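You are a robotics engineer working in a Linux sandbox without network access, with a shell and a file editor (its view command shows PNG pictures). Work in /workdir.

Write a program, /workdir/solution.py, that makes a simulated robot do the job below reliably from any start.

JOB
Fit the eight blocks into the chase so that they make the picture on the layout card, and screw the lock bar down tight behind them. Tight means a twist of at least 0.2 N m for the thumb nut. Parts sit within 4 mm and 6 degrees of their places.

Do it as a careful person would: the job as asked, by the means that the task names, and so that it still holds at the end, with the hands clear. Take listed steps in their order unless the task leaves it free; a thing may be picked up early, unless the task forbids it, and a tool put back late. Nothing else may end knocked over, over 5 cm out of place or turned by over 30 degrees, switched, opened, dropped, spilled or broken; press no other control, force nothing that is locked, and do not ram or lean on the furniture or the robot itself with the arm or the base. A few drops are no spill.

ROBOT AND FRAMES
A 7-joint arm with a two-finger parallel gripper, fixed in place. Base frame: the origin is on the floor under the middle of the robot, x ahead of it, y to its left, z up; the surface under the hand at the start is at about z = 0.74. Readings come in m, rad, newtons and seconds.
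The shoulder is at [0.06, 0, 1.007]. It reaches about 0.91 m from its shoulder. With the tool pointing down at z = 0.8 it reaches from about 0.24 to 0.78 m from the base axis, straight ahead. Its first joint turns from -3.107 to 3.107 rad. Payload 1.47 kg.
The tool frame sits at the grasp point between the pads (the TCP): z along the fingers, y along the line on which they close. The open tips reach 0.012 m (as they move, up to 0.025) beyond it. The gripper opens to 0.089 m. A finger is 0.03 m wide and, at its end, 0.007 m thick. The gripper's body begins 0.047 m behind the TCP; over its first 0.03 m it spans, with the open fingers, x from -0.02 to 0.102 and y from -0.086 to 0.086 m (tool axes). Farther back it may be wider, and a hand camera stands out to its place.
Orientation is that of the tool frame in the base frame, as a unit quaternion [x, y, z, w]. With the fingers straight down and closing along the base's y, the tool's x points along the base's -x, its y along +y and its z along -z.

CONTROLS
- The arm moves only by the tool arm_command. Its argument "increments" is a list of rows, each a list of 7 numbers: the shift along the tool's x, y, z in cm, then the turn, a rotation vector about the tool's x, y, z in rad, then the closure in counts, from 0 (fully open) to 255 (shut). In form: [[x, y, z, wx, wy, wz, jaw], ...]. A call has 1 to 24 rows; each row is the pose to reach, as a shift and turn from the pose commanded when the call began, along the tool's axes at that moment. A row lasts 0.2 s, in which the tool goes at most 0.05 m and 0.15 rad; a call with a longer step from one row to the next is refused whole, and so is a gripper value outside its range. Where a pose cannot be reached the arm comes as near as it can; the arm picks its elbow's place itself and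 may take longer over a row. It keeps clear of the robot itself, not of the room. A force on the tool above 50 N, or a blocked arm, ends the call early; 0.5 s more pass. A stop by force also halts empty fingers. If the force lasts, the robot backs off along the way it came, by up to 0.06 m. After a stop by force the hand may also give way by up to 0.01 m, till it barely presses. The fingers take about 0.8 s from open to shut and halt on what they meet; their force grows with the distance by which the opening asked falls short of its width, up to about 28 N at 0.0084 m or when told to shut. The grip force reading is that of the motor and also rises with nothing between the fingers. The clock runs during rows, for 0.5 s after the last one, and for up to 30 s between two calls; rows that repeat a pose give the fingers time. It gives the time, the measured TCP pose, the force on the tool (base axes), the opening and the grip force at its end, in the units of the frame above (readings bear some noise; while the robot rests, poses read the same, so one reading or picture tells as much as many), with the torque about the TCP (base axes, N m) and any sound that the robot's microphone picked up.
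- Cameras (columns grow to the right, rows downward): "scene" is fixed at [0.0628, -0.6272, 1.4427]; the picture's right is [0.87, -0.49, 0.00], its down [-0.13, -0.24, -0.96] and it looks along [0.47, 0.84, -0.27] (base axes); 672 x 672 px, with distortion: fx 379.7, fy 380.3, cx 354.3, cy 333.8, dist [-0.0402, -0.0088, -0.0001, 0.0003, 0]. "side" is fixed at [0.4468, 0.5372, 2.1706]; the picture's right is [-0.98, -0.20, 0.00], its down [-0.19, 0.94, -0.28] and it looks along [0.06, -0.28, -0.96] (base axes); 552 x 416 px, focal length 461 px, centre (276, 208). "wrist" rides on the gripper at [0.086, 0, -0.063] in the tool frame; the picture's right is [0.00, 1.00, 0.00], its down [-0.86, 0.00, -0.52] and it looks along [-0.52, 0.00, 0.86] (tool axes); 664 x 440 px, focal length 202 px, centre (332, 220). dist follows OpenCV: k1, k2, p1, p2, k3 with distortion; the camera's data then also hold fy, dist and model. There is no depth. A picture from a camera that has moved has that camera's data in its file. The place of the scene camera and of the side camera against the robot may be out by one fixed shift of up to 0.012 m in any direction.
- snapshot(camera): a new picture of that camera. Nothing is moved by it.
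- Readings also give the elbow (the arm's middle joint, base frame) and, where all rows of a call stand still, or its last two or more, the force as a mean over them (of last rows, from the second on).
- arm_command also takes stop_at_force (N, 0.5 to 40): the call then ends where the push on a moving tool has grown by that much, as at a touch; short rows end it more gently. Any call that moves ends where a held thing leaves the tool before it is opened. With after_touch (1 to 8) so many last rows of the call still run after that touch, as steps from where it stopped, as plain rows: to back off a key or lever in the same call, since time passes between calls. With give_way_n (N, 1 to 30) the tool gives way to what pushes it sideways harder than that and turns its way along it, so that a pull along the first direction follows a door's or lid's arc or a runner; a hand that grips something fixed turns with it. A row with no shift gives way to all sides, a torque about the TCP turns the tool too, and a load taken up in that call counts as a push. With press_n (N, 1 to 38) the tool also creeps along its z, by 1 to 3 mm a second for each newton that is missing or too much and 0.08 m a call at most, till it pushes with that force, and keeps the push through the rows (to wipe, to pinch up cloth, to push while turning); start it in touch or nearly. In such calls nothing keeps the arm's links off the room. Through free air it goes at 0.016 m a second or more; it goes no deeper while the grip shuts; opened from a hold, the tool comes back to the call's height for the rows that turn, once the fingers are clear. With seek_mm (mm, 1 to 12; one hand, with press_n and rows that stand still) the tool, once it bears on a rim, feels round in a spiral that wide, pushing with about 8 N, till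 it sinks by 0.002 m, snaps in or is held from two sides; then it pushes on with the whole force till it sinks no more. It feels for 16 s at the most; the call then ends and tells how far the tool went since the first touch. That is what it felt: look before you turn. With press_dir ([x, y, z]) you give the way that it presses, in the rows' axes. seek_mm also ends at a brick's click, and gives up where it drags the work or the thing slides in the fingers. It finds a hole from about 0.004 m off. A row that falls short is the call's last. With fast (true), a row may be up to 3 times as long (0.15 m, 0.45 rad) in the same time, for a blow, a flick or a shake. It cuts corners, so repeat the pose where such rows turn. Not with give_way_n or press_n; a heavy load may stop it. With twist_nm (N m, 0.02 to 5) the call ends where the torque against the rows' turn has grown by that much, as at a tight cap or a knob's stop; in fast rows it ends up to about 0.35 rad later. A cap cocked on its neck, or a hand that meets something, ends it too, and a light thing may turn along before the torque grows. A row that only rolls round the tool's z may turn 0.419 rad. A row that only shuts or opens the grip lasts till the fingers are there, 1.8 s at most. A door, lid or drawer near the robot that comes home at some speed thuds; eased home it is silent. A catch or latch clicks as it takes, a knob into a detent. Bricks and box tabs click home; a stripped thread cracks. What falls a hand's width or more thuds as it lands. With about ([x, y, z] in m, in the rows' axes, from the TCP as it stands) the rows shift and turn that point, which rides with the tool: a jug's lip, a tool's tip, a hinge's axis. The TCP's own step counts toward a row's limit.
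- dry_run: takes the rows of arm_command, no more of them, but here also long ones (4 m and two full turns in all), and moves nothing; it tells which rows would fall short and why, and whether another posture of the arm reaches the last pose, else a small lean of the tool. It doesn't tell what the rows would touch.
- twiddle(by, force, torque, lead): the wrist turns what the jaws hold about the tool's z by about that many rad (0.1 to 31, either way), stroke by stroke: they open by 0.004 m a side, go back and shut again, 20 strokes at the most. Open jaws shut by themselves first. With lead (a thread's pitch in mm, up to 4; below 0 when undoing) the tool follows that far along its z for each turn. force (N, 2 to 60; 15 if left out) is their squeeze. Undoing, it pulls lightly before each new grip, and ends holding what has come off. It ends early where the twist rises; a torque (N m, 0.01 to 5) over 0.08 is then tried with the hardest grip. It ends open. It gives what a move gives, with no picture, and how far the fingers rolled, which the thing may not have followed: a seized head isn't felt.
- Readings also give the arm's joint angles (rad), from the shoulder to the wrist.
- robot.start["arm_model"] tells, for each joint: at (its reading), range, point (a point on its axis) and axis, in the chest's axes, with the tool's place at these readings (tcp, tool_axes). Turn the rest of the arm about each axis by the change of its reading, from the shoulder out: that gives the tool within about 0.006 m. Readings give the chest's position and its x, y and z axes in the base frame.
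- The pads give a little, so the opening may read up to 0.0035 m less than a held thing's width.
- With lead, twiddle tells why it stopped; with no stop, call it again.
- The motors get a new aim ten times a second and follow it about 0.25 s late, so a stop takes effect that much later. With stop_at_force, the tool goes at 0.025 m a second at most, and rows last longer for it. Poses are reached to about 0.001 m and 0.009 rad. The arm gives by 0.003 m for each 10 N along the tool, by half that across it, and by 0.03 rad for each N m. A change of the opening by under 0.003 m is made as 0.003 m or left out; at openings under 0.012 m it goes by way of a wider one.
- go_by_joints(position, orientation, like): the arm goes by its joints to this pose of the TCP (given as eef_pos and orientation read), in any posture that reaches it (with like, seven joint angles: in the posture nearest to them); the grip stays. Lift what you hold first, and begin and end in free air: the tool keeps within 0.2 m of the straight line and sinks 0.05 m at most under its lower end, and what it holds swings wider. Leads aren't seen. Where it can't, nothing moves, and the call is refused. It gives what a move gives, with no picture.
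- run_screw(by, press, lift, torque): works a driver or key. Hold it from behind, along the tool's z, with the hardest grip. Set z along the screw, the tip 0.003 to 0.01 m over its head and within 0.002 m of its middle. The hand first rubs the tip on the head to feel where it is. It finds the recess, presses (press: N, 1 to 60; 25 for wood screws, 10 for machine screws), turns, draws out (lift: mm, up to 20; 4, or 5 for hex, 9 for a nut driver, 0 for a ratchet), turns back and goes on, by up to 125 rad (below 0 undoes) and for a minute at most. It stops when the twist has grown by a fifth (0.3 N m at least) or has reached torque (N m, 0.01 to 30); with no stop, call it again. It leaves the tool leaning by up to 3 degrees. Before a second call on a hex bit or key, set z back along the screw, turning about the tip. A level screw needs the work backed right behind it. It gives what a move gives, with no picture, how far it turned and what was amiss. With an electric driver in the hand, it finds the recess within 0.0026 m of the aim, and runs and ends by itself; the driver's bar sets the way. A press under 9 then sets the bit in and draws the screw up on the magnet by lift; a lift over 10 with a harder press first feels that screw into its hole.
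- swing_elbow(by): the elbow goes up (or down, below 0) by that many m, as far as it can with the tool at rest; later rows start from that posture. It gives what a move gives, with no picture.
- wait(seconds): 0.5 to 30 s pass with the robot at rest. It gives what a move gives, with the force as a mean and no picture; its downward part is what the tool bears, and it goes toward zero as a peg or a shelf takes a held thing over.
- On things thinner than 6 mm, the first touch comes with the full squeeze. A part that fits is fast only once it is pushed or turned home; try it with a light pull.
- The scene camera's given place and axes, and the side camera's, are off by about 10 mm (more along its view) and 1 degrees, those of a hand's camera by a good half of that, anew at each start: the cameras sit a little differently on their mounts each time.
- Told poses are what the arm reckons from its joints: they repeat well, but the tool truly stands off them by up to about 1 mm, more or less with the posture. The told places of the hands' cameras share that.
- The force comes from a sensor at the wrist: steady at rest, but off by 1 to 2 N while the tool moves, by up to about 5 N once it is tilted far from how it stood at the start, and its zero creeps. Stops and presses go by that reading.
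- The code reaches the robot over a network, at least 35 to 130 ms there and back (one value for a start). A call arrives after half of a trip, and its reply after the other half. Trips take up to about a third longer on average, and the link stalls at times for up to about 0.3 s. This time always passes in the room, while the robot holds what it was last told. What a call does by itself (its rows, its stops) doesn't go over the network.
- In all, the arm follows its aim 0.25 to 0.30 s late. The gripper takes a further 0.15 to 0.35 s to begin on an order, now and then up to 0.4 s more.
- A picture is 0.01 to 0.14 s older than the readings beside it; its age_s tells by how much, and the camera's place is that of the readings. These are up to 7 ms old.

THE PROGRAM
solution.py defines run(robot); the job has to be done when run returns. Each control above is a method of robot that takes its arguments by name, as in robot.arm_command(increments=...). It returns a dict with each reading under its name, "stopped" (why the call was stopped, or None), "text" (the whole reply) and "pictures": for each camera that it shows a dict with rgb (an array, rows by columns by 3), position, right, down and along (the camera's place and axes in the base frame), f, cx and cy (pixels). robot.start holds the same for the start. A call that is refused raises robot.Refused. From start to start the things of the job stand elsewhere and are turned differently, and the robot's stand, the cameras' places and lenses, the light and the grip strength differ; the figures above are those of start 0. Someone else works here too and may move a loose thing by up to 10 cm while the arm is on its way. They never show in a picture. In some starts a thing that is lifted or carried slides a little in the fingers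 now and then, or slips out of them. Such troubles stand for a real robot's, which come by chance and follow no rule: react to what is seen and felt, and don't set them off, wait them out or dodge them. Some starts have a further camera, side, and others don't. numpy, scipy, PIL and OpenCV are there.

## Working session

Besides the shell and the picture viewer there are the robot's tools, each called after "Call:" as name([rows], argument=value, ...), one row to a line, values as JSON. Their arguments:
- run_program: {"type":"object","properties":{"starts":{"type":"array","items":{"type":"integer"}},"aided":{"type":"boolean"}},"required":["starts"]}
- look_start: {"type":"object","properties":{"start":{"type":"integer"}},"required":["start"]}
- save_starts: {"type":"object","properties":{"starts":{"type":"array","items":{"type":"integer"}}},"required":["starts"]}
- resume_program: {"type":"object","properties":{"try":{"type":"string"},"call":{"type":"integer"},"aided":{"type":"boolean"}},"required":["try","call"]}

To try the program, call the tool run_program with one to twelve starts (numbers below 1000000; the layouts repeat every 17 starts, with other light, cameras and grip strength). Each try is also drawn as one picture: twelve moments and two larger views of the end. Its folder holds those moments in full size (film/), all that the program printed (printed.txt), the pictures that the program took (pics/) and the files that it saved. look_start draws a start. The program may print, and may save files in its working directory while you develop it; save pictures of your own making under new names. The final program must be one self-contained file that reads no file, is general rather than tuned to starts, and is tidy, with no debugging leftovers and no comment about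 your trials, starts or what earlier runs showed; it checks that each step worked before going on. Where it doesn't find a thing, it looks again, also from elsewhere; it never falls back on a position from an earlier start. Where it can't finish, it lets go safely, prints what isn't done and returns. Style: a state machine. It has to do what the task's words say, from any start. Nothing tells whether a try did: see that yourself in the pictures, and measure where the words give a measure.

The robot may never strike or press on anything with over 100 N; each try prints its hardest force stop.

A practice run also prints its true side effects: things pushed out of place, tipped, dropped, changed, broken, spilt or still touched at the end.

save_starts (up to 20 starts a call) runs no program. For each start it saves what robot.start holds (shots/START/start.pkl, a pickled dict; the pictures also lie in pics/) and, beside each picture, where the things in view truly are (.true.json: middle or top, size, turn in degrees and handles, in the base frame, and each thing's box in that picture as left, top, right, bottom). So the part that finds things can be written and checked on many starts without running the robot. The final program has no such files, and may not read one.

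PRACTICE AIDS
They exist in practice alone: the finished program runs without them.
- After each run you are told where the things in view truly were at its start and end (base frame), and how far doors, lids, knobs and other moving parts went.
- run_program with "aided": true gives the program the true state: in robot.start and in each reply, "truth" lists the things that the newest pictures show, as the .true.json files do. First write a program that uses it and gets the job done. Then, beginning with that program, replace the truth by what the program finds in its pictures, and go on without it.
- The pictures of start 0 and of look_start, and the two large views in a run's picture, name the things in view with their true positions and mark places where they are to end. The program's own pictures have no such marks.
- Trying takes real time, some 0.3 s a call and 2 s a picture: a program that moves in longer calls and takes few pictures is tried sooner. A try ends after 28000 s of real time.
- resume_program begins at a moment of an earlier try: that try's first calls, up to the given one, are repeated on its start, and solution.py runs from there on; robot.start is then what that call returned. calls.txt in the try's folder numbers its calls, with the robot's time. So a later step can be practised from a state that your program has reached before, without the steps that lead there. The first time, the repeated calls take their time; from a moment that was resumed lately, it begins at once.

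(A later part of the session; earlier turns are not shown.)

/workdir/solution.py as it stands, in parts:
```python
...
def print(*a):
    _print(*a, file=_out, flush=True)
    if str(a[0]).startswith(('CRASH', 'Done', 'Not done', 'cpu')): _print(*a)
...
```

```bash
cd /workdir && cat src/70_job.py | sed -n 330,600p; cat dev/undo.py; cat dev/sum.sh; cat dev/gauge.py
```

```text
        """Move along the chase's axes till something is met, and ease off again."""
        self.feel(shift(*self.world.chase[:3, :3] @ way) @ self.arm.aim, force)
        self.arm.relax()

    def lower_block(self):
        """Lower the held block past its neighbours, then past the wall. Tells whether it went."""
        part = self.part
        x, y = self.planner.entry(part, self.grip.set_back)
        self.arm.settle(self.held_at(x, y, RELIEF_TOP + 2 * MM))
        if self.feel(self.held_at(x, y, WALL_TOP + 3 * MM)):
            return False
        if abs(part.home[0, 3] + part.boxes[:, 0]).max() > INNER - 2 * MM:
            self.feel(self.held_at(-1.8 * MM * np.sign(part.home[0, 3]), y, WALL_TOP + 3 * MM), 4.0)
            self.arm.relax()
        return not self.feel(raised(self.arm.aim, -WALL_TOP - MM), 5.0)

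    def seat_block(self):
        """Lower the block and slide it home. If it catches twice, the last two are set anew."""
        if not self.lower_block():
            if self.aside:
                for other in [part for part in self.world.parts if part.fitted][-2:]:
                    other.fitted, other.suspect = False, True
            raise Trouble(f"the {self.part.name} caught on the way down")
        x, y, _ = self.held_offset()
        self.slide([(2.5 if self.part.home[0, 3] > 0 else -2.5) * MM - x, 0, 0], 3.0)
        if not self.grip.set_back:
            self.slide([0, -4 * MM - y, 0], 4.0)
        self.slide([0, 0, -4 * MM], 4.0)
        self.let_go()
        return self.inspect

    def let_go(self):
        part, pose = self.part, self.arm.tool @ self.hold
        part.found_at(shift(*pose[:2, 3], part.lowest(pose), yaw_of(pose)))
        self.hold = None
        self.arm.open_to(self.grip.width + RELEASE)
        self.rise()
        if tilt_of(pose) > 1:
            part.lose()
            self.arm.line(at_height(self.arm.aim, self.world.table + 0.12))

    def inspect(self):
        """See where the part has come to lie. Before and after the bar, all blocks are reviewed."""
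        arm, world, part = self.arm, self.world, self.part
        self.straight(at_height(arm.aim, part.pose[2, 3] + 0.07) @ shift(-0.01))
        if world.room(arm.aim, FULL_GAP) > FINGER_ROOM:
            arm.open_to(FULL_GAP)
        seen = world.observe(self.look())
        if part not in seen:
            raise Trouble(f"the {part.name} is not where it was put")
        self.doubt |= world.bar in world.loose()[:2]
        self.doubt |= any(other.fitted and world.lag_of(other) > 2 * MM for other in seen
                          if other.kind == "block")
        return self.choose

    def review(self):
        """See, if need be from both sides, that the fitted blocks still lie in their places."""
        world, self.doubt = self.world, False
        astray = fitted = [part for part in world.parts if part.fitted and part.kind == "block"]
        seen = []
        for x, yaw in ((-0.01, 0), (0.01, np.pi)):
            tool = world.chase @ tips_at([x, 0.09, 0.065], yaw, FULL_GAP)
            if astray and self.planner.reaches(tool):
                self.travel(tool)
                self.arm.open_to(FULL_GAP)
                seen += world.observe(self.look())
                astray = [part for part in astray if not (part in seen and world.in_place(part))]
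        for part in fitted:
            if part not in seen:
                part.lose()
            elif part in astray or self.planner.pusher(part) is not None:
                part.fitted = False
        if world.locked():
            return self.finish
        for earlier, later in zip(world.parts, world.parts[1:]):
            later.fitted &= earlier.fitted
        return self.choose

    def push_home(self):
        arm, part = self.arm, self.part
        tool = self.planner.pusher(part)
        part.pushes += 1
        arm.open_to(0)
        self.travel(raised(tool, 0.03))
        arm.settle(raised(tool, 0.021), 0.7 * MM)
        if self.feel(tool):
            raise Trouble(f"the fingers met something behind the {part.name}")
        self.slide([0, -self.world.lag_of(part) - 9 * MM, 0], 7.0)
        self.slide([0, 2 * MM, 0], 7.0)
        part.pose = self.world.chase @ part.home
        self.rise()
        self.straight(shift(*(part.pose - arm.aim)[:2, 3]) @ arm.aim)
        return self.inspect

    def lower_on_studs(self):
        """Lower the held part over the studs, feeling for them if it lands on their tops."""
        arm, top = self.arm, STUD_TOP - self.part.home[2, 3]
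        arm.settle(self.held_at(0, 0, top + 2 * MM), 0.35 * MM)
        self.feel(self.held_at(0, 0, -3 * MM), 7.0)
        if self.held_offset()[2] > top - 3.5 * MM:
            arm.seek()
            self.check_hold()
        return self.held_offset()[2]

    def seat_bar(self):
        if self.lower_on_studs() > 2.5 * MM:
            raise Trouble("the lock bar caught on the way down")
        self.let_go()
        return self.inspect

    def start_nut(self):
        if self.lower_on_studs() > STUD_TOP - BAR_TOP - 3.5 * MM:
            raise Trouble(f"the {self.part.name} did not go on its stud")
        self.part.pose, self.hold = self.arm.tool @ self.hold, None
        return self.screw_nut

    def reach_nut(self):
        """Bring the open fingers round a nut that already sits on its stud."""
        tool = self.planner.twister(self.part, np.mean(self.planner.stroke(self.part)))
        self.part.suspect = True
        self.travel(raised(tool, 0.03))
        self.arm.open_to(NUT_WIDTH + RELEASE)
        if self.feel(tool, 4.0):
            raise Trouble(f"the fingers met something on the way down to the {self.part.name}")
        return self.tighten_nut if self.part.fitted else self.screw_nut

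    def grip_nut(self, yaw):
        """Take a new grip on the nut, with the hand at a yaw. Returns the twist read before it."""
        arm = self.arm
        arm.open_to(NUT_WIDTH + RELEASE)
        tool = shift(*self.trim) @ self.planner.twister(self.part, yaw)
        arm.roll(yaw_of(inverse(arm.aim) @ tool), 0.35)
        arm.line(tool)
        arm.idle, zero = arm.force, arm.twist
        arm.open_to(0)
        if abs(arm.gap - NUT_WIDTH) > 2 * MM:
            self.part.fitted = False
            raise Trouble(f"the {self.part.name} is not on its stud")
        return zero

    def wring_nut(self):
        """Turn the nut in small steps till it is firm or the fingers slip. Returns the twists.

        The pads bite best at one phase of the knurl, and the next grip is taken just before it.
        """
        arm, nut = self.arm, self.part
        end, begin = self.planner.stroke(nut)
        yaws = np.arange(begin - (begin - nut.bite) % KNURL, end, -TWIST_STEP)
        zero, twists = self.grip_nut(yaws[0]), []
        for _ in yaws:
            arm.roll(TWIST_STEP, 2 * TWIST_STEP)
            twists.append(arm.twist - zero)
            if twists[-1] > FIRM or max(twists) > max(TIGHT, 1.4 * twists[-1]):
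                break
        nut.bite = yaws[np.argmax(twists)] + TWIST_STEP
        return twists

    def screw_nut(self):
        """Run the nut down, stroke by stroke, till it bears on the bar."""
        arm, nut = self.arm, self.part
        end, begin = self.planner.stroke(nut)
        nut.suspect, self.checks, stalls = True, [], 0
        for _ in range(int(9 * 2 * np.pi / (begin - end))):
            self.grip_nut(begin)
            stalls = 0 if arm.roll(begin - end, 0.22, twist_nm=SEATED) else stalls + 1
            self.trim = np.clip(self.trim + 0.06 * MM * (arm.force - arm.idle)[:2], -2 * MM, 2 * MM)
            nut.fitted = stalls > 0 and max(self.wring_nut()) > TIGHT
            if nut.fitted or stalls > 5:
                break
        return self.leave_nut

    def tighten_nut(self):
        """Note whether a seated nut bears the twist at once, and make it as firm as it will go."""
        twists = self.wring_nut()
        self.checks.append(max(twists[:3]) > TIGHT)
        for _ in range(4):
            if max(twists) < FIRM:
                twists += self.wring_nut()
        self.part.fitted = max(twists) > TIGHT
        return self.leave_nut

    def leave_nut(self):
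        nut = self.part
        nut.found_at(self.world.chase @ nut.home)
        self.arm.open_to(NUT_WIDTH + RELEASE)
        self.straight(raised(self.arm.aim, 0.03), 0.008)
        if not nut.fitted:
            raise Trouble(f"the {nut.name} did not come tight")
        return self.choose

    def nuts_hold(self):
        return sum(self.checks[-NUT_CHECKS:]) == NUT_CHECKS

    def check_nuts(self):
        """Go over the nuts in turn till they stay tight: tightening one can slacken the other."""
        if self.nuts_hold() or len(self.checks) > 5 * NUT_CHECKS:
            return self.review
        self.part = self.world.nuts[len(self.checks) % 2]
        return self.reach_nut

    def set_aside(self):
        """Put the held part down on a free spot of the table."""
        arm, part = self.arm, self.part
        self.aside = True
        self.grip = replace(self.grip, tool=inverse(self.hold))
        spot = self.planner.parking(part, self.grip, arm.tool)
        self.travel(self.planner.lifted(part, spot) @ self.grip.tool)
        view = self.look()
        part.pose = view.tool @ self.hold
        self.see_hold(view)
        self.world.observe(view, part)
        tool = spot @ inverse(self.hold)
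        self.straight(raised(tool, 0.03))
        self.feel(raised(tool, -5 * MM), 4.0)
        self.let_go()
        return self.choose

    def recover(self):
        """Get clear. A held part is tried once more, then put down; any other is sought anew."""
        arm, part = self.arm, self.part
        if part is None:
            return self.locate
        self.doubt = True
        arm.work_fingers()
        if self.holding():
            self.rise()
            again, self.aside = not self.aside, True
            return self.bring if again else self.set_aside
        if self.hold is not None:
            part.pose, self.hold = arm.tool @ self.hold, None
        if not part.fitted:
            part.lose()
        if arm.jaw == JAW_COUNTS[0] and arm.gap > 3 * MM:
            arm.open_to(arm.gap + RELEASE)
        way = np.array([0, 0, 1]) - arm.aim[:3, 1] * arm.aim[2, 1]
        short = max(0, self.world.table + 0.11 - arm.aim[2, 3])
        arm.line(shift(*way / way[2] * short) @ arm.aim, 0.008)
        return self.choose

    def finish(self):
        """Put down what is held, take the hand away and tell how far the job got."""
        arm, world = self.arm, self.world
        try:
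            if self.holding():
                self.feel(at_height(arm.aim, world.table))
                self.let_go()
            self.hold = None
            arm.open_to(arm.gap + RELEASE)
            arm.line(at_height(arm.aim, SURVEY_HEIGHT))
        except (Trouble, arm.robot.Refused) as trouble:
            print(f"Trouble: {trouble}")
        undone = [f"the {part.name} is not {'tight' if part.kind == 'nut' else 'in its place'}"
                  for part in world.loose()]
        if not undone and not self.nuts_hold():
            undone.append("the thumb nuts do not stay tight")
        print("Not done: " + "; ".join(undone) if undone else "Done: the forme is locked up.")


def run(robot):
    Job(robot).run()

# ---- practice: after the job, wait and then measure the twist that undoes each nut
_finish = Job.finish
def finish(s):
    _finish(s); arm = s.arm
    if s.world.loose(): return
    for _ in range(10): arm.robot.wait(seconds=30)
    for s.part in s.world.nuts:
        s.reach_nut()
        end, begin = s.planner.stroke(s.part)
        yaw = end + (s.part.bite + 0.1 - end) % KNURL
        zero = s.grip_nut(yaw); out = []
        def true():
            c = (s.world.chase @ s.part.home)[:2, 3]
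            return min((t for t in arm.robot.snapshot(camera='wrist')['truth'] if 'nut' in t['name']), key=lambda t: np.linalg.norm(t['centre'][:2] - c))['yaw']
        y0 = true()
        for k in range(30):
            arm.roll(-0.025, 0.05); m = zero - arm.twist; y = (true() - y0 + 180) % 360 - 180
            out.append('%.0f@%.0f' % (100 * m, y))
            if y > 5: break
        print('UNDO', s.part.name, *out)
        for _ in range(4): s.wring_nut()
        s.leave_nut()
Job.finish = finish
cd /workdir
for r in runs/$1_*; do echo "== $r  pushes $(grep -c '\] push_home' $r/dbg.txt) asides $(grep -c '\] set_aside' $r/dbg.txt)"; sh dev/brief.sh $(basename $r) 110 | grep -v "push_home\|finish\|^Done\|tumbled0"; done; date

# ---- practice: measure the twist that each seated nut holds
def run(robot):
    robot.start["pictures"] = robot.snapshot(camera="wrist")["pictures"]
    arm = Arm(robot)
    def nuts():
        return [t for t in robot.snapshot(camera="wrist")["truth"] if "nut" in t["name"]]
    truth = robot.snapshot(camera="wrist")["truth"]
    yaw = np.radians(next(t["yaw"] for t in truth if t["name"] == "lock bar"))
    for nut in nuts():
        c = np.array(nut["centre"])
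        print("NUT", nut)
        tool = tips_at([c[0], c[1], 0.778], yaw - 0.25, NUT_WIDTH)
        arm.open_to(NUT_WIDTH + 8 * MM)
        back = shift(*(-0.06 * direction(yaw + np.pi / 2)))
        arm.line(at_height(back @ tool, arm.aim[2, 3])); arm.line(raised(back @ tool, 0.04))
        arm.line(raised(tool, 0.04)); arm.feel(tool, 4.0); arm.settle(tool)
        m0 = robot.wait(seconds=1)["moment"][2]
        arm.open_to(0)
        out = []
        for k in range(16):
            m = robot.wait(seconds=0.5)["moment"][2] - m0
            t = min(nuts(), key=lambda t: np.linalg.norm(np.array(t["centre"]) - c))
            out.append("%.2f Nm hand %.1f nut %.1f" % (m, np.degrees(yaw_of(arm.tool @ DOWN)), t["yaw"]))
            if abs(m) > 0.36: break
            arm.roll(0.03, 0.04)
        print("; ".join(out))
        arm.open_to(NUT_WIDTH + 8 * MM); arm.line(raised(arm.aim, 0.04))
```

```bash
cd /workdir && cat src/*.py > solution.py && rm -rf dev/src_v22 && cp -r src dev/src_v22 && python -m pyflakes solution.py 2>&1 | head; python - <<'E'
import ast,re,collections
s=open('/workdir/solution.py').read()
t=ast.parse(s)
names=[n.name for n in ast.walk(t) if isinstance(n,(ast.FunctionDef,ast.ClassDef))]+[x.id for n in t.body if isinstance(n,ast.Assign) for tg in n.targets for x in ast.walk(tg) if isinstance(x,ast.Name)]
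print([n for n in set(names) if len(re.findall(r'\b'+n+r'\b',s))<2])
E
grep -n "open(\|pickle\|truth\|print(" solution.py; md5sum solution.py
```

```text
python3.13: No module named pyflakes
[]
1802:                print(f"Trouble: {trouble}")
2341:            print(f"Trouble: {trouble}")
2346:        print("Not done: " + "; ".join(undone) if undone else "Done: the forme is locked up.")
b3ad363228f60761bcc69ab72fbfccee  solution.py
```

Call:
run_program(starts=[400,401,402,403,404,405,406,407,408,409,410,411])

```text
start 400: the program ran to its end; ended at 1618 s after 1122 calls; force stops 0; side effects: none; picture: runs/058_start400/film.png
truly, at the start (base frame, m): hook block middle [0.636, 0.074, 0.752], turned 20.0 degrees; large square block middle [0.171, 0.435, 0.752], turned 148.0 degrees; zigzag block middle [0.631, 0.328, 0.752], turned 39.0 degrees; branch block middle [0.295, 0.417, 0.752], turned -74.0 degrees; long block middle [0.263, 0.61, 0.752], turned -103.0 degrees; corner block middle [0.378, 0.555, 0.752], turned 145.0 degrees; short block middle [0.453, 0.17, 0.752], turned -164.0 degrees; small square block middle [0.672, 0.191, 0.752], turned 81.0 degrees; lock bar middle [0.851, 0.071, 0.757], turned -103.0 degrees; thumb nut middle [0.461, 0.556, 0.751], turned 33.0 degrees; thumb nut middle [0.401, 0.713, 0.751], turned 8.0 degrees
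truly, at the end (base frame, m): hook block middle [0.462, 0.382, 0.762], turned -41.0 degrees; large square block middle [0.512, 0.34, 0.762], turned -42.0 degrees; zigzag block middle [0.445, 0.363, 0.762], turned -41.0 degrees; branch block middle [0.468, 0.309, 0.762], turned -41.0 degrees; long block middle [0.419, 0.334, 0.762], turned -41.0 degrees; corner block middle [0.46, 0.281, 0.762], turned -41.0 degrees; short block middle [0.392, 0.324, 0.762], turned -41.0 degrees; small square block middle [0.422, 0.298, 0.762], turned -41.0 degrees; lock bar middle [0.512, 0.399, 0.767], turned -41.0 degrees; thumb nut middle [0.548, 0.374, 0.773], turned -72.0 degrees; thumb nut middle [0.482, 0.432, 0.773], turned -123.0 degrees; layout card middle [0.738, 0.469, 0.873], turned -41.0 degrees
Done: the forme is locked up.

start 401: the program ran to its end; ended at 1143 s after 816 calls; force stops 0; side effects: none; picture: runs/058_start401/film.png
truly, at the start (base frame, m): hook block middle [0.389, -0.254, 0.752], turned 126.0 degrees; large square block middle [0.25, 0.27, 0.752], turned 17.0 degrees; zigzag block middle [0.546, -0.13, 0.752], turned 34.0 degrees; branch block middle [0.302, 0.186, 0.752], turned -105.0 degrees; long block middle [0.498, 0.301, 0.752], turned -157.0 degrees; corner block middle [0.48, 0.207, 0.752], turned 77.0 degrees; short block middle [0.311, -0.12, 0.752], turned 173.0 degrees; small square block middle [0.483, -0.201, 0.752], turned 61.0 degrees; lock bar middle [0.552, -0.337, 0.757], turned 15.0 degrees; thumb nut middle [0.622, 0.328, 0.751], turned 86.0 degrees; thumb nut middle [0.436, 0.435, 0.751], turned 94.0 degrees; layout card middle [0.743, 0.075, 0.873], turned -88.0 degrees
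truly, at the end (base frame, m): hook block middle [0.458, 0.061, 0.762], turned -76.0 degrees; large square block middle [0.474, -0.002, 0.762], turned -76.0 degrees; zigzag block middle [0.433, 0.055, 0.762], turned -76.0 degrees; branch block middle [0.42, -0.002, 0.762], turned -76.0 degrees; long block middle [0.395, 0.047, 0.762], turned -76.0 degrees; corner block middle [0.399, -0.02, 0.762], turned -76.0 degrees; short block middle [0.367, 0.054, 0.762], turned -76.0 degrees; small square block middle [0.376, 0.016, 0.762], turned -76.0 degrees; lock bar middle [0.509, 0.046, 0.767], turned -77.0 degrees; thumb nut middle [0.523, 0.005, 0.773], turned -31.0 degrees; thumb nut middle [0.503, 0.091, 0.773], turned -46.0 degrees; layout card middle [0.743, 0.075, 0.873], turned -88.0 degrees
Done: the forme is locked up.

start 402: the simulator could not run this start; take another

start 403: the program ran to its end; ended at 1458 s after 1031 calls; force stops 0; side effects: none; picture: runs/058_start403/film.png
truly, at the start (base frame, m): hook block middle [0.579, -0.031, 0.752], turned -49.0 degrees; large square block middle [0.199, 0.398, 0.752], turned 58.0 degrees; zigzag block middle [0.647, 0.195, 0.752], turned 57.0 degrees; branch block middle [0.247, 0.289, 0.752], turned -55.0 degrees; long block middle [0.324, 0.47, 0.752], turned -146.0 degrees; corner block middle [0.329, 0.376, 0.752], turned 134.0 degrees; short block middle [0.533, 0.092, 0.752], turned -133.0 degrees; small square block middle [0.693, 0.113, 0.752], turned -149.0 degrees; lock bar middle [0.674, -0.188, 0.757], turned -154.0 degrees; thumb nut middle [0.385, 0.154, 0.751], turned 35.0 degrees; thumb nut middle [0.481, 0.358, 0.751], turned -16.0 degrees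; layout card middle [0.719, 0.464, 0.873], turned -58.0 degrees
truly, at the end (base frame, m): hook block middle [0.485, 0.244, 0.762], turned -51.0 degrees; large square block middle [0.527, 0.194, 0.762], turned -51.0 degrees; zigzag block middle [0.465, 0.228, 0.762], turned -51.0 degrees; branch block middle [0.479, 0.171, 0.762], turned -50.0 degrees; long block middle [0.435, 0.204, 0.762], turned -51.0 degrees; corner block middle [0.467, 0.145, 0.762], turned -50.0 degrees; short block middle [0.407, 0.198, 0.762], turned -51.0 degrees; small square block middle [0.432, 0.167, 0.762], turned -51.0 degrees; lock bar middle [0.537, 0.254, 0.767], turned -51.0 degrees; thumb nut middle [0.512, 0.29, 0.773], turned -55.0 degrees; thumb nut middle [0.568, 0.222, 0.773], turned 168.0 degrees; layout card middle [0.719, 0.464, 0.873], turned -58.0 degrees
Done: the forme is locked up.

start 404: the simulator could not run this start; take another

start 405: the program ran to its end; ended at 1410 s after 974 calls; force stops 0; side effects: none; picture: runs/058_start405/film.png
truly, at the start (base frame, m): hook block middle [0.573, 0.023, 0.752], turned 128.0 degrees; large square block middle [0.245, 0.479, 0.752], turned 165.0 degrees; zigzag block middle [0.639, 0.172, 0.752], turned 99.0 degrees; branch block middle [0.3, 0.391, 0.752], turned -75.0 degrees; long block middle [0.456, 0.555, 0.752], turned -113.0 degrees; corner block middle [0.398, 0.424, 0.752], turned 161.0 degrees; short block middle [0.408, 0.147, 0.752], turned -109.0 degrees; small square block middle [0.716, 0.234, 0.752], turned -1.0 degrees; lock bar middle [0.708, 0.02, 0.757], turned 37.0 degrees; thumb nut middle [0.525, 0.489, 0.751], turned 110.0 degrees; thumb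 nut middle [0.28, 0.676, 0.751], turned 136.0 degrees
truly, at the end (base frame, m): hook block middle [0.516, 0.333, 0.762], turned -56.0 degrees; large square block middle [0.55, 0.278, 0.762], turned -56.0 degrees; zigzag block middle [0.492, 0.317, 0.762], turned -56.0 degrees; branch block middle [0.5, 0.26, 0.762], turned -56.0 degrees; long block middle [0.459, 0.296, 0.762], turned -56.0 degrees; corner block middle [0.486, 0.235, 0.762], turned -55.0 degrees; short block middle [0.43, 0.292, 0.762], turned -56.0 degrees; small square block middle [0.452, 0.261, 0.762], turned -56.0 degrees; lock bar middle [0.565, 0.336, 0.767], turned -56.0 degrees; thumb nut middle [0.593, 0.302, 0.773], turned 1.0 degrees; thumb nut middle [0.544, 0.375, 0.773], turned 3.0 degrees; layout card middle [0.714, 0.574, 0.873], turned -43.0 degrees
Trouble: the short block slipped out of the fingers
Trouble: the large square block slipped out of the fingers
Trouble: the lock bar slipped out of the fingers
Done: the forme is locked up.

start 406: the program ran to its end; ended at 1149 s after 889 calls; force stops 0; side effects: none; picture: runs/058_start406/film.png
truly, at the start (base frame, m): hook block middle [0.526, 0.085, 0.752], turned 110.0 degrees; large square block middle [0.068, 0.478, 0.752], turned 36.0 degrees; zigzag block middle [0.538, 0.307, 0.752], turned -142.0 degrees; branch block middle [0.147, 0.378, 0.752], turned -65.0 degrees; long block middle [0.222, 0.609, 0.752], turned -138.0 degrees; corner block middle [0.26, 0.5, 0.752], turned -81.0 degrees; short block middle [0.419, 0.193, 0.752], turned -120.0 degrees; small square block middle [0.542, 0.206, 0.752], turned 49.0 degrees; lock bar middle [0.733, 0.213, 0.757], turned 55.0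 degrees; thumb nut middle [-0.027, 0.57, 0.751], turned 144.0 degrees; thumb nut middle [0.241, 0.302, 0.751], turned -46.0 degrees; layout card middle [0.542, 0.561, 0.873], turned -28.0 degrees
truly, at the end (base frame, m): hook block middle [0.368, 0.402, 0.762], turned -40.0 degrees; large square block middle [0.419, 0.361, 0.762], turned -40.0 degrees; zigzag block middle [0.351, 0.382, 0.762], turned -40.0 degrees; branch block middle [0.375, 0.329, 0.762], turned -39.0 degrees; long block middle [0.326, 0.353, 0.762], turned -40.0 degrees; corner block middle [0.369, 0.302, 0.762], turned -40.0 degrees; short block middle [0.3, 0.342, 0.762], turned -40.0 degrees; small square block middle [0.329, 0.317, 0.762], turned -40.0 degrees; lock bar middle [0.417, 0.421, 0.767], turned -40.0 degrees; thumb nut middle [-0.027, 0.57, 0.751], turned 144.0 degrees; thumb nut middle [0.228, 0.429, 0.753], turned -51.0 degrees; layout card middle [0.542, 0.561, 0.873], turned -28.0 degrees
Trouble: the lock bar slipped out of the fingers
Trouble: the left thumb nut slipped out of the fingers
Trouble: the arm fell short of its goal (None)
Trouble: the arm fell short of its goal (None)
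Trouble: the arm fell short of its goal (None)
Trouble: the arm fell short of its goal (None)
Trouble: the arm fell short of its goal (None)
Trouble: the arm fell short of its goal (None)
Trouble: the arm fell short of its goal (None)
Trouble: the arm fell short of its goal (None)
Trouble: the arm fell short of its goal (None)
Trouble: the arm fell short of its goal (None)
Trouble: the arm fell short of its goal (None)
Not done: the left thumb nut is not tight; the right thumb nut is not tight

start 407: the program ran to its end; ended at 1792 s after 1261 calls; force stops 0; side effects: none; picture: runs/058_start407/film.png
truly, at the start (base frame, m): hook block middle [0.526, 0.082, 0.752], turned 120.0 degrees; large square block middle [0.12, 0.481, 0.752], turned 56.0 degrees; zigzag block middle [0.525, 0.245, 0.752], turned 86.0 degrees; branch block middle [0.187, 0.369, 0.752], turned -2.0 degrees; long block middle [0.138, 0.591, 0.752], turned -101.0 degrees; corner block middle [0.278, 0.449, 0.752], turned -58.0 degrees; short block middle [0.439, 0.196, 0.752], turned -115.0 degrees; small square block middle [0.466, 0.139, 0.752], turned 68.0 degrees; lock bar middle [0.778, 0.115, 0.757], turned 159.0 degrees; thumb nut middle [0.005, 0.715, 0.751], turned -119.0 degrees; thumb nut middle [0.23, 0.645, 0.751], turned -119.0 degrees
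truly, at the end (base frame, m): hook block middle [0.374, 0.387, 0.762], turned -38.0 degrees; large square block middle [0.425, 0.347, 0.762], turned -38.0 degrees; zigzag block middle [0.358, 0.367, 0.762], turned -38.0 degrees; branch block middle [0.383, 0.314, 0.762], turned -38.0 degrees; long block middle [0.333, 0.337, 0.762], turned -38.0 degrees; corner block middle [0.377, 0.287, 0.762], turned -38.0 degrees; short block middle [0.307, 0.325, 0.762], turned -38.0 degrees; small square block middle [0.338, 0.301, 0.762], turned -38.0 degrees; lock bar middle [0.422, 0.407, 0.767], turned -38.0 degrees; thumb nut middle [0.39, 0.438, 0.773], turned -4.0 degrees; thumb nut middle [0.46, 0.383, 0.773], turned 105.0 degrees; layout card middle [0.508, 0.509, 0.873], turned -38.0 degrees
Trouble: the corner block slipped out of the fingers
Trouble: the left thumb nut slipped out of the fingers
Done: the forme is locked up.

start 408: the program ran to its end; ended at 1747 s after 1182 calls; force stops 0; side effects: none; picture: runs/058_start408/film.png
truly, at the start (base frame, m): hook block middle [0.611, 0.019, 0.752], turned 33.0 degrees; large square block middle [0.249, 0.435, 0.752], turned 43.0 degrees; zigzag block middle [0.636, 0.189, 0.752], turned 7.0 degrees; branch block middle [0.318, 0.321, 0.752], turned 92.0 degrees; long block middle [0.334, 0.568, 0.752], turned 135.0 degrees; corner block middle [0.396, 0.442, 0.752], turned 124.0 degrees; short block middle [0.593, 0.106, 0.752], turned -62.0 degrees; small square block middle [0.736, 0.133, 0.752], turned -120.0 degrees; lock bar middle [0.819, -0.151, 0.757], turned 135.0 degrees; thumb nut middle [0.45, 0.557, 0.751], turned 94.0 degrees; thumb nut middle [0.23, 0.544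, 0.751], turned 162.0 degrees
truly, at the end (base frame, m): hook block middle [0.526, 0.324, 0.762], turned -48.0 degrees; large square block middle [0.57, 0.276, 0.762], turned -48.0 degrees; zigzag block middle [0.507, 0.307, 0.762], turned -48.0 degrees; branch block middle [0.523, 0.252, 0.762], turned -48.0 degrees; long block middle [0.478, 0.282, 0.762], turned -48.0 degrees; corner block middle [0.512, 0.225, 0.762], turned -48.0 degrees; short block middle [0.45, 0.275, 0.762], turned -48.0 degrees; small square block middle [0.476, 0.246, 0.762], turned -48.0 degrees; lock bar middle [0.577, 0.336, 0.767], turned -48.0 degrees; thumb nut middle [0.61, 0.306, 0.773], turned -19.0 degrees; thumb nut middle [0.551, 0.372, 0.773], turned 52.0 degrees; layout card middle [0.733, 0.392, 0.873], turned -54.0 degrees
Trouble: the corner block slipped out of the fingers
Trouble: the hook block slipped out of the fingers
Trouble: the left thumb nut slipped out of the fingers
Done: the forme is locked up.

start 409: the simulator could not run this start; take another

start 410: the program ran to its end; ended at 1376 s after 963 calls; force stops 0; side effects: none; picture: runs/058_start410/film.png
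truly, at the start (base frame, m): hook block middle [0.574, 0.033, 0.752], turned -149.0 degrees; large square block middle [0.131, 0.481, 0.752], turned 44.0 degrees; zigzag block middle [0.599, 0.227, 0.752], turned 162.0 degrees; branch block middle [0.244, 0.365, 0.752], turned -46.0 degrees; long block middle [0.268, 0.563, 0.752], turned 8.0 degrees; corner block middle [0.335, 0.489, 0.752], turned 168.0 degrees; short block middle [0.496, 0.126, 0.752], turned -153.0 degrees; small square block middle [0.668, 0.15, 0.752], turned 52.0 degrees; lock bar middle [0.733, 0.069, 0.757], turned 124.0 degrees; thumb nut middle [0.348, 0.393, 0.751], turned 13.0 degrees; thumb nut middle [0.357, 0.6, 0.751], turned -168.0 degrees; layout card middle [0.641, 0.455, 0.873], turned -39.0 degrees
truly, at the end (base frame, m): hook block middle [0.419, 0.335, 0.762], turned -44.0 degrees; large square block middle [0.466, 0.29, 0.762], turned -44.0 degrees; zigzag block middle [0.401, 0.316, 0.762], turned -44.0 degrees; branch block middle [0.421, 0.262, 0.762], turned -44.0 degrees; long block middle [0.374, 0.29, 0.762], turned -44.0 degrees; corner block middle [0.412, 0.235, 0.762], turned -44.0 degrees; short block middle [0.346, 0.281, 0.762], turned -44.0 degrees; small square block middle [0.374, 0.254, 0.762], turned -44.0 degrees; lock bar middle [0.469, 0.35, 0.767], turned -45.0 degrees; thumb nut middle [0.504, 0.322, 0.773], turned -138.0 degrees; thumb nut middle [0.441, 0.384, 0.773], turned 67.0 degrees; layout card middle [0.641, 0.455, 0.873], turned -39.0 degrees
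Trouble: the lock bar slipped out of the fingers
Trouble: the lock bar has been moved
Done: the forme is locked up.

start 411: the simulator could not run this start; take another
```

View /workdir/runs/058_start406/film.png

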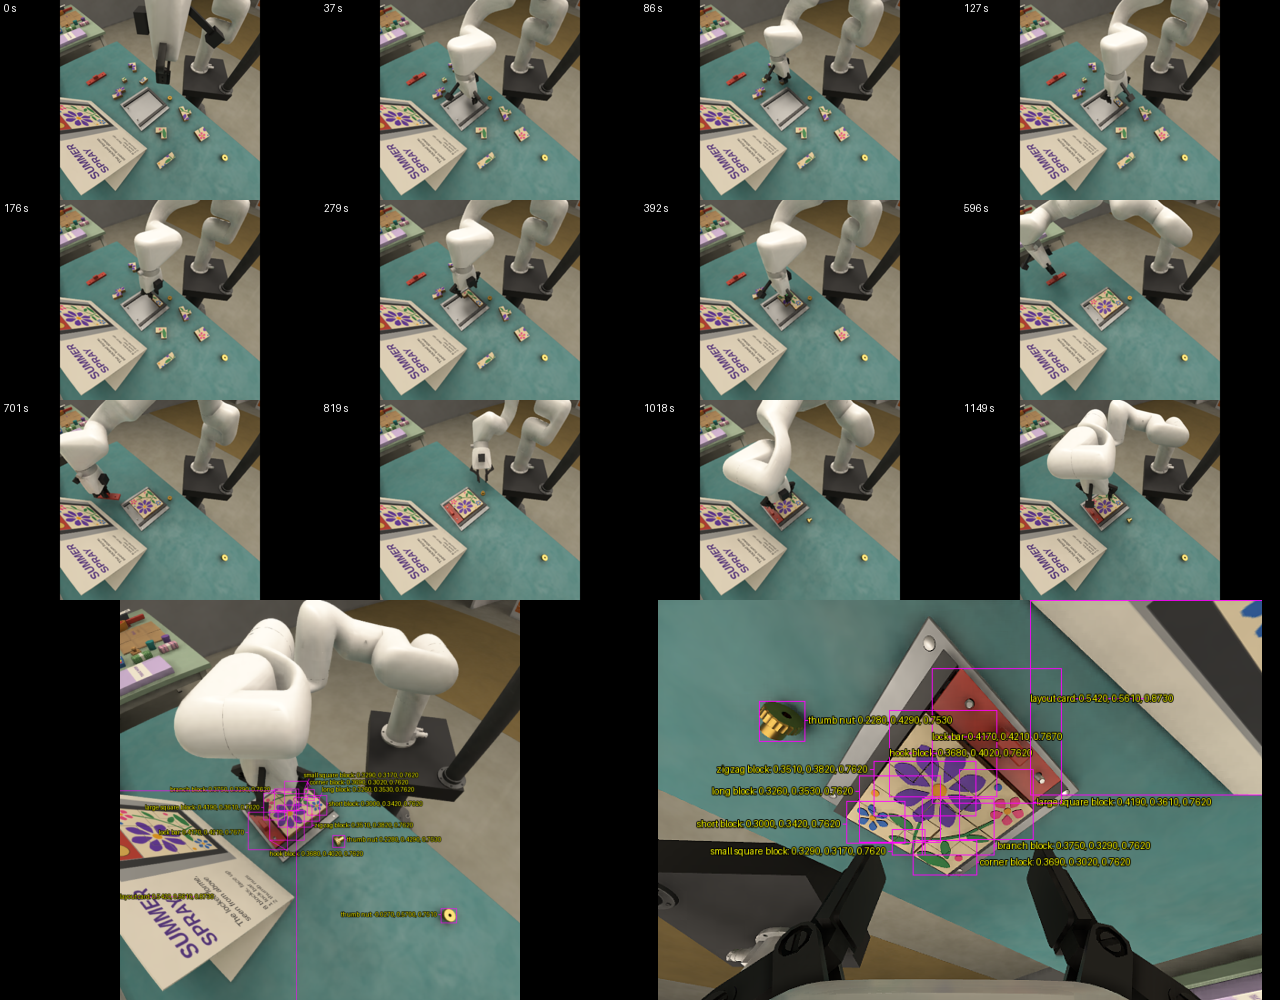

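```bash
cd /workdir; ls runs/058_start406 runs/058_start402 2>&1| head -30; tail -90 runs/058_start406/calls.txt | cut -c1-260; ls runs/058_start406/pics | tail -12
```

```text
runs/058_start402:
pics
printed.txt
solution.py

runs/058_start406:
calls.txt
film
film.png
pics
printed.txt
solution.py
800 1019.3 s snapshot
801 1024.9 s arm_command
802 1025.9 s arm_command
803 1027.4 s arm_command
804 1028.6 s swing_elbow
805 1029.8 s arm_command
806 1030.8 s arm_command
807 1031.8 s arm_command
808 1032.8 s swing_elbow
809 1036.2 s arm_command
810 1036.5 s snapshot
811 1037.8 s wait
812 1038.0 s snapshot
813 1039.3 s wait
814 1039.6 s snapshot
815 1042.0 s swing_elbow
816 1045.0 s arm_command
817 1045.3 s snapshot
818 1046.9 s swing_elbow
819 1049.9 s arm_command
820 1050.1 s snapshot
821 1051.8 s swing_elbow
822 1057.5 s arm_command
823 1059.6 s arm_command
824 1059.8 s snapshot
825 1061.1 s wait
826 1061.4 s snapshot
827 1062.7 s wait
828 1062.9 s snapshot
829 1064.2 s wait
830 1066.0 s swing_elbow
831 1069.0 s arm_command
832 1069.3 s snapshot
833 1070.6 s wait
834 1070.8 s snapshot
835 1072.1 s wait
836 1072.5 s snapshot
837 1073.8 s wait
838 1076.3 s swing_elbow
839 1081.9 s arm_command
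840 1083.5 s arm_command
841 1084.5 s arm_command
842 1084.7 s snapshot
843 1086.0 s wait
844 1086.2 s snapshot
845 1087.5 s wait
846 1087.7 s snapshot
847 1089.0 s wait
848 1091.0 s swing_elbow
849 1092.2 s arm_command
850 1093.2 s arm_command
851 1093.5 s snapshot
852 1094.8 s wait
853 1095.0 s snapshot
854 1096.3 s wait
855 1096.6 s snapshot
856 1097.9 s wait
857 1102.9 s arm_command
858 1103.8 s arm_command
859 1105.1 s snapshot
860 1106.5 s wait
861 1106.7 s snapshot
862 1108.0 s wait
863 1108.3 s snapshot
864 1109.6 s wait
865 1115.5 s arm_command
866 1116.7 s arm_command
867 1117.7 s arm_command
868 1118.7 s arm_command
869 1119.7 s swing_elbow
870 1123.7 s arm_command
871 1124.0 s snapshot
872 1125.3 s wait
873 1125.5 s snapshot
874 1126.9 s wait
875 1127.1 s snapshot
876 1128.4 s wait
877 1130.4 s swing_elbow
878 1134.9 s arm_command
879 1135.9 s arm_command
880 1136.1 s snapshot
881 1137.4 s wait
882 1137.6 s snapshot
883 1138.9 s wait
884 1139.2 s snapshot
885 1140.5 s wait
886 1142.2 s swing_elbow
887 1147.2 s arm_command
888 1148.2 s arm_command
889 1149.3 s arm_command
930_wrist.json
930_wrist.png
932_wrist.json
932_wrist.png
934_wrist.json
934_wrist.png
940_wrist.json
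940_wrist.png
942_wrist.json
942_wrist.png
944_wrist.json
944_wrist.png
```

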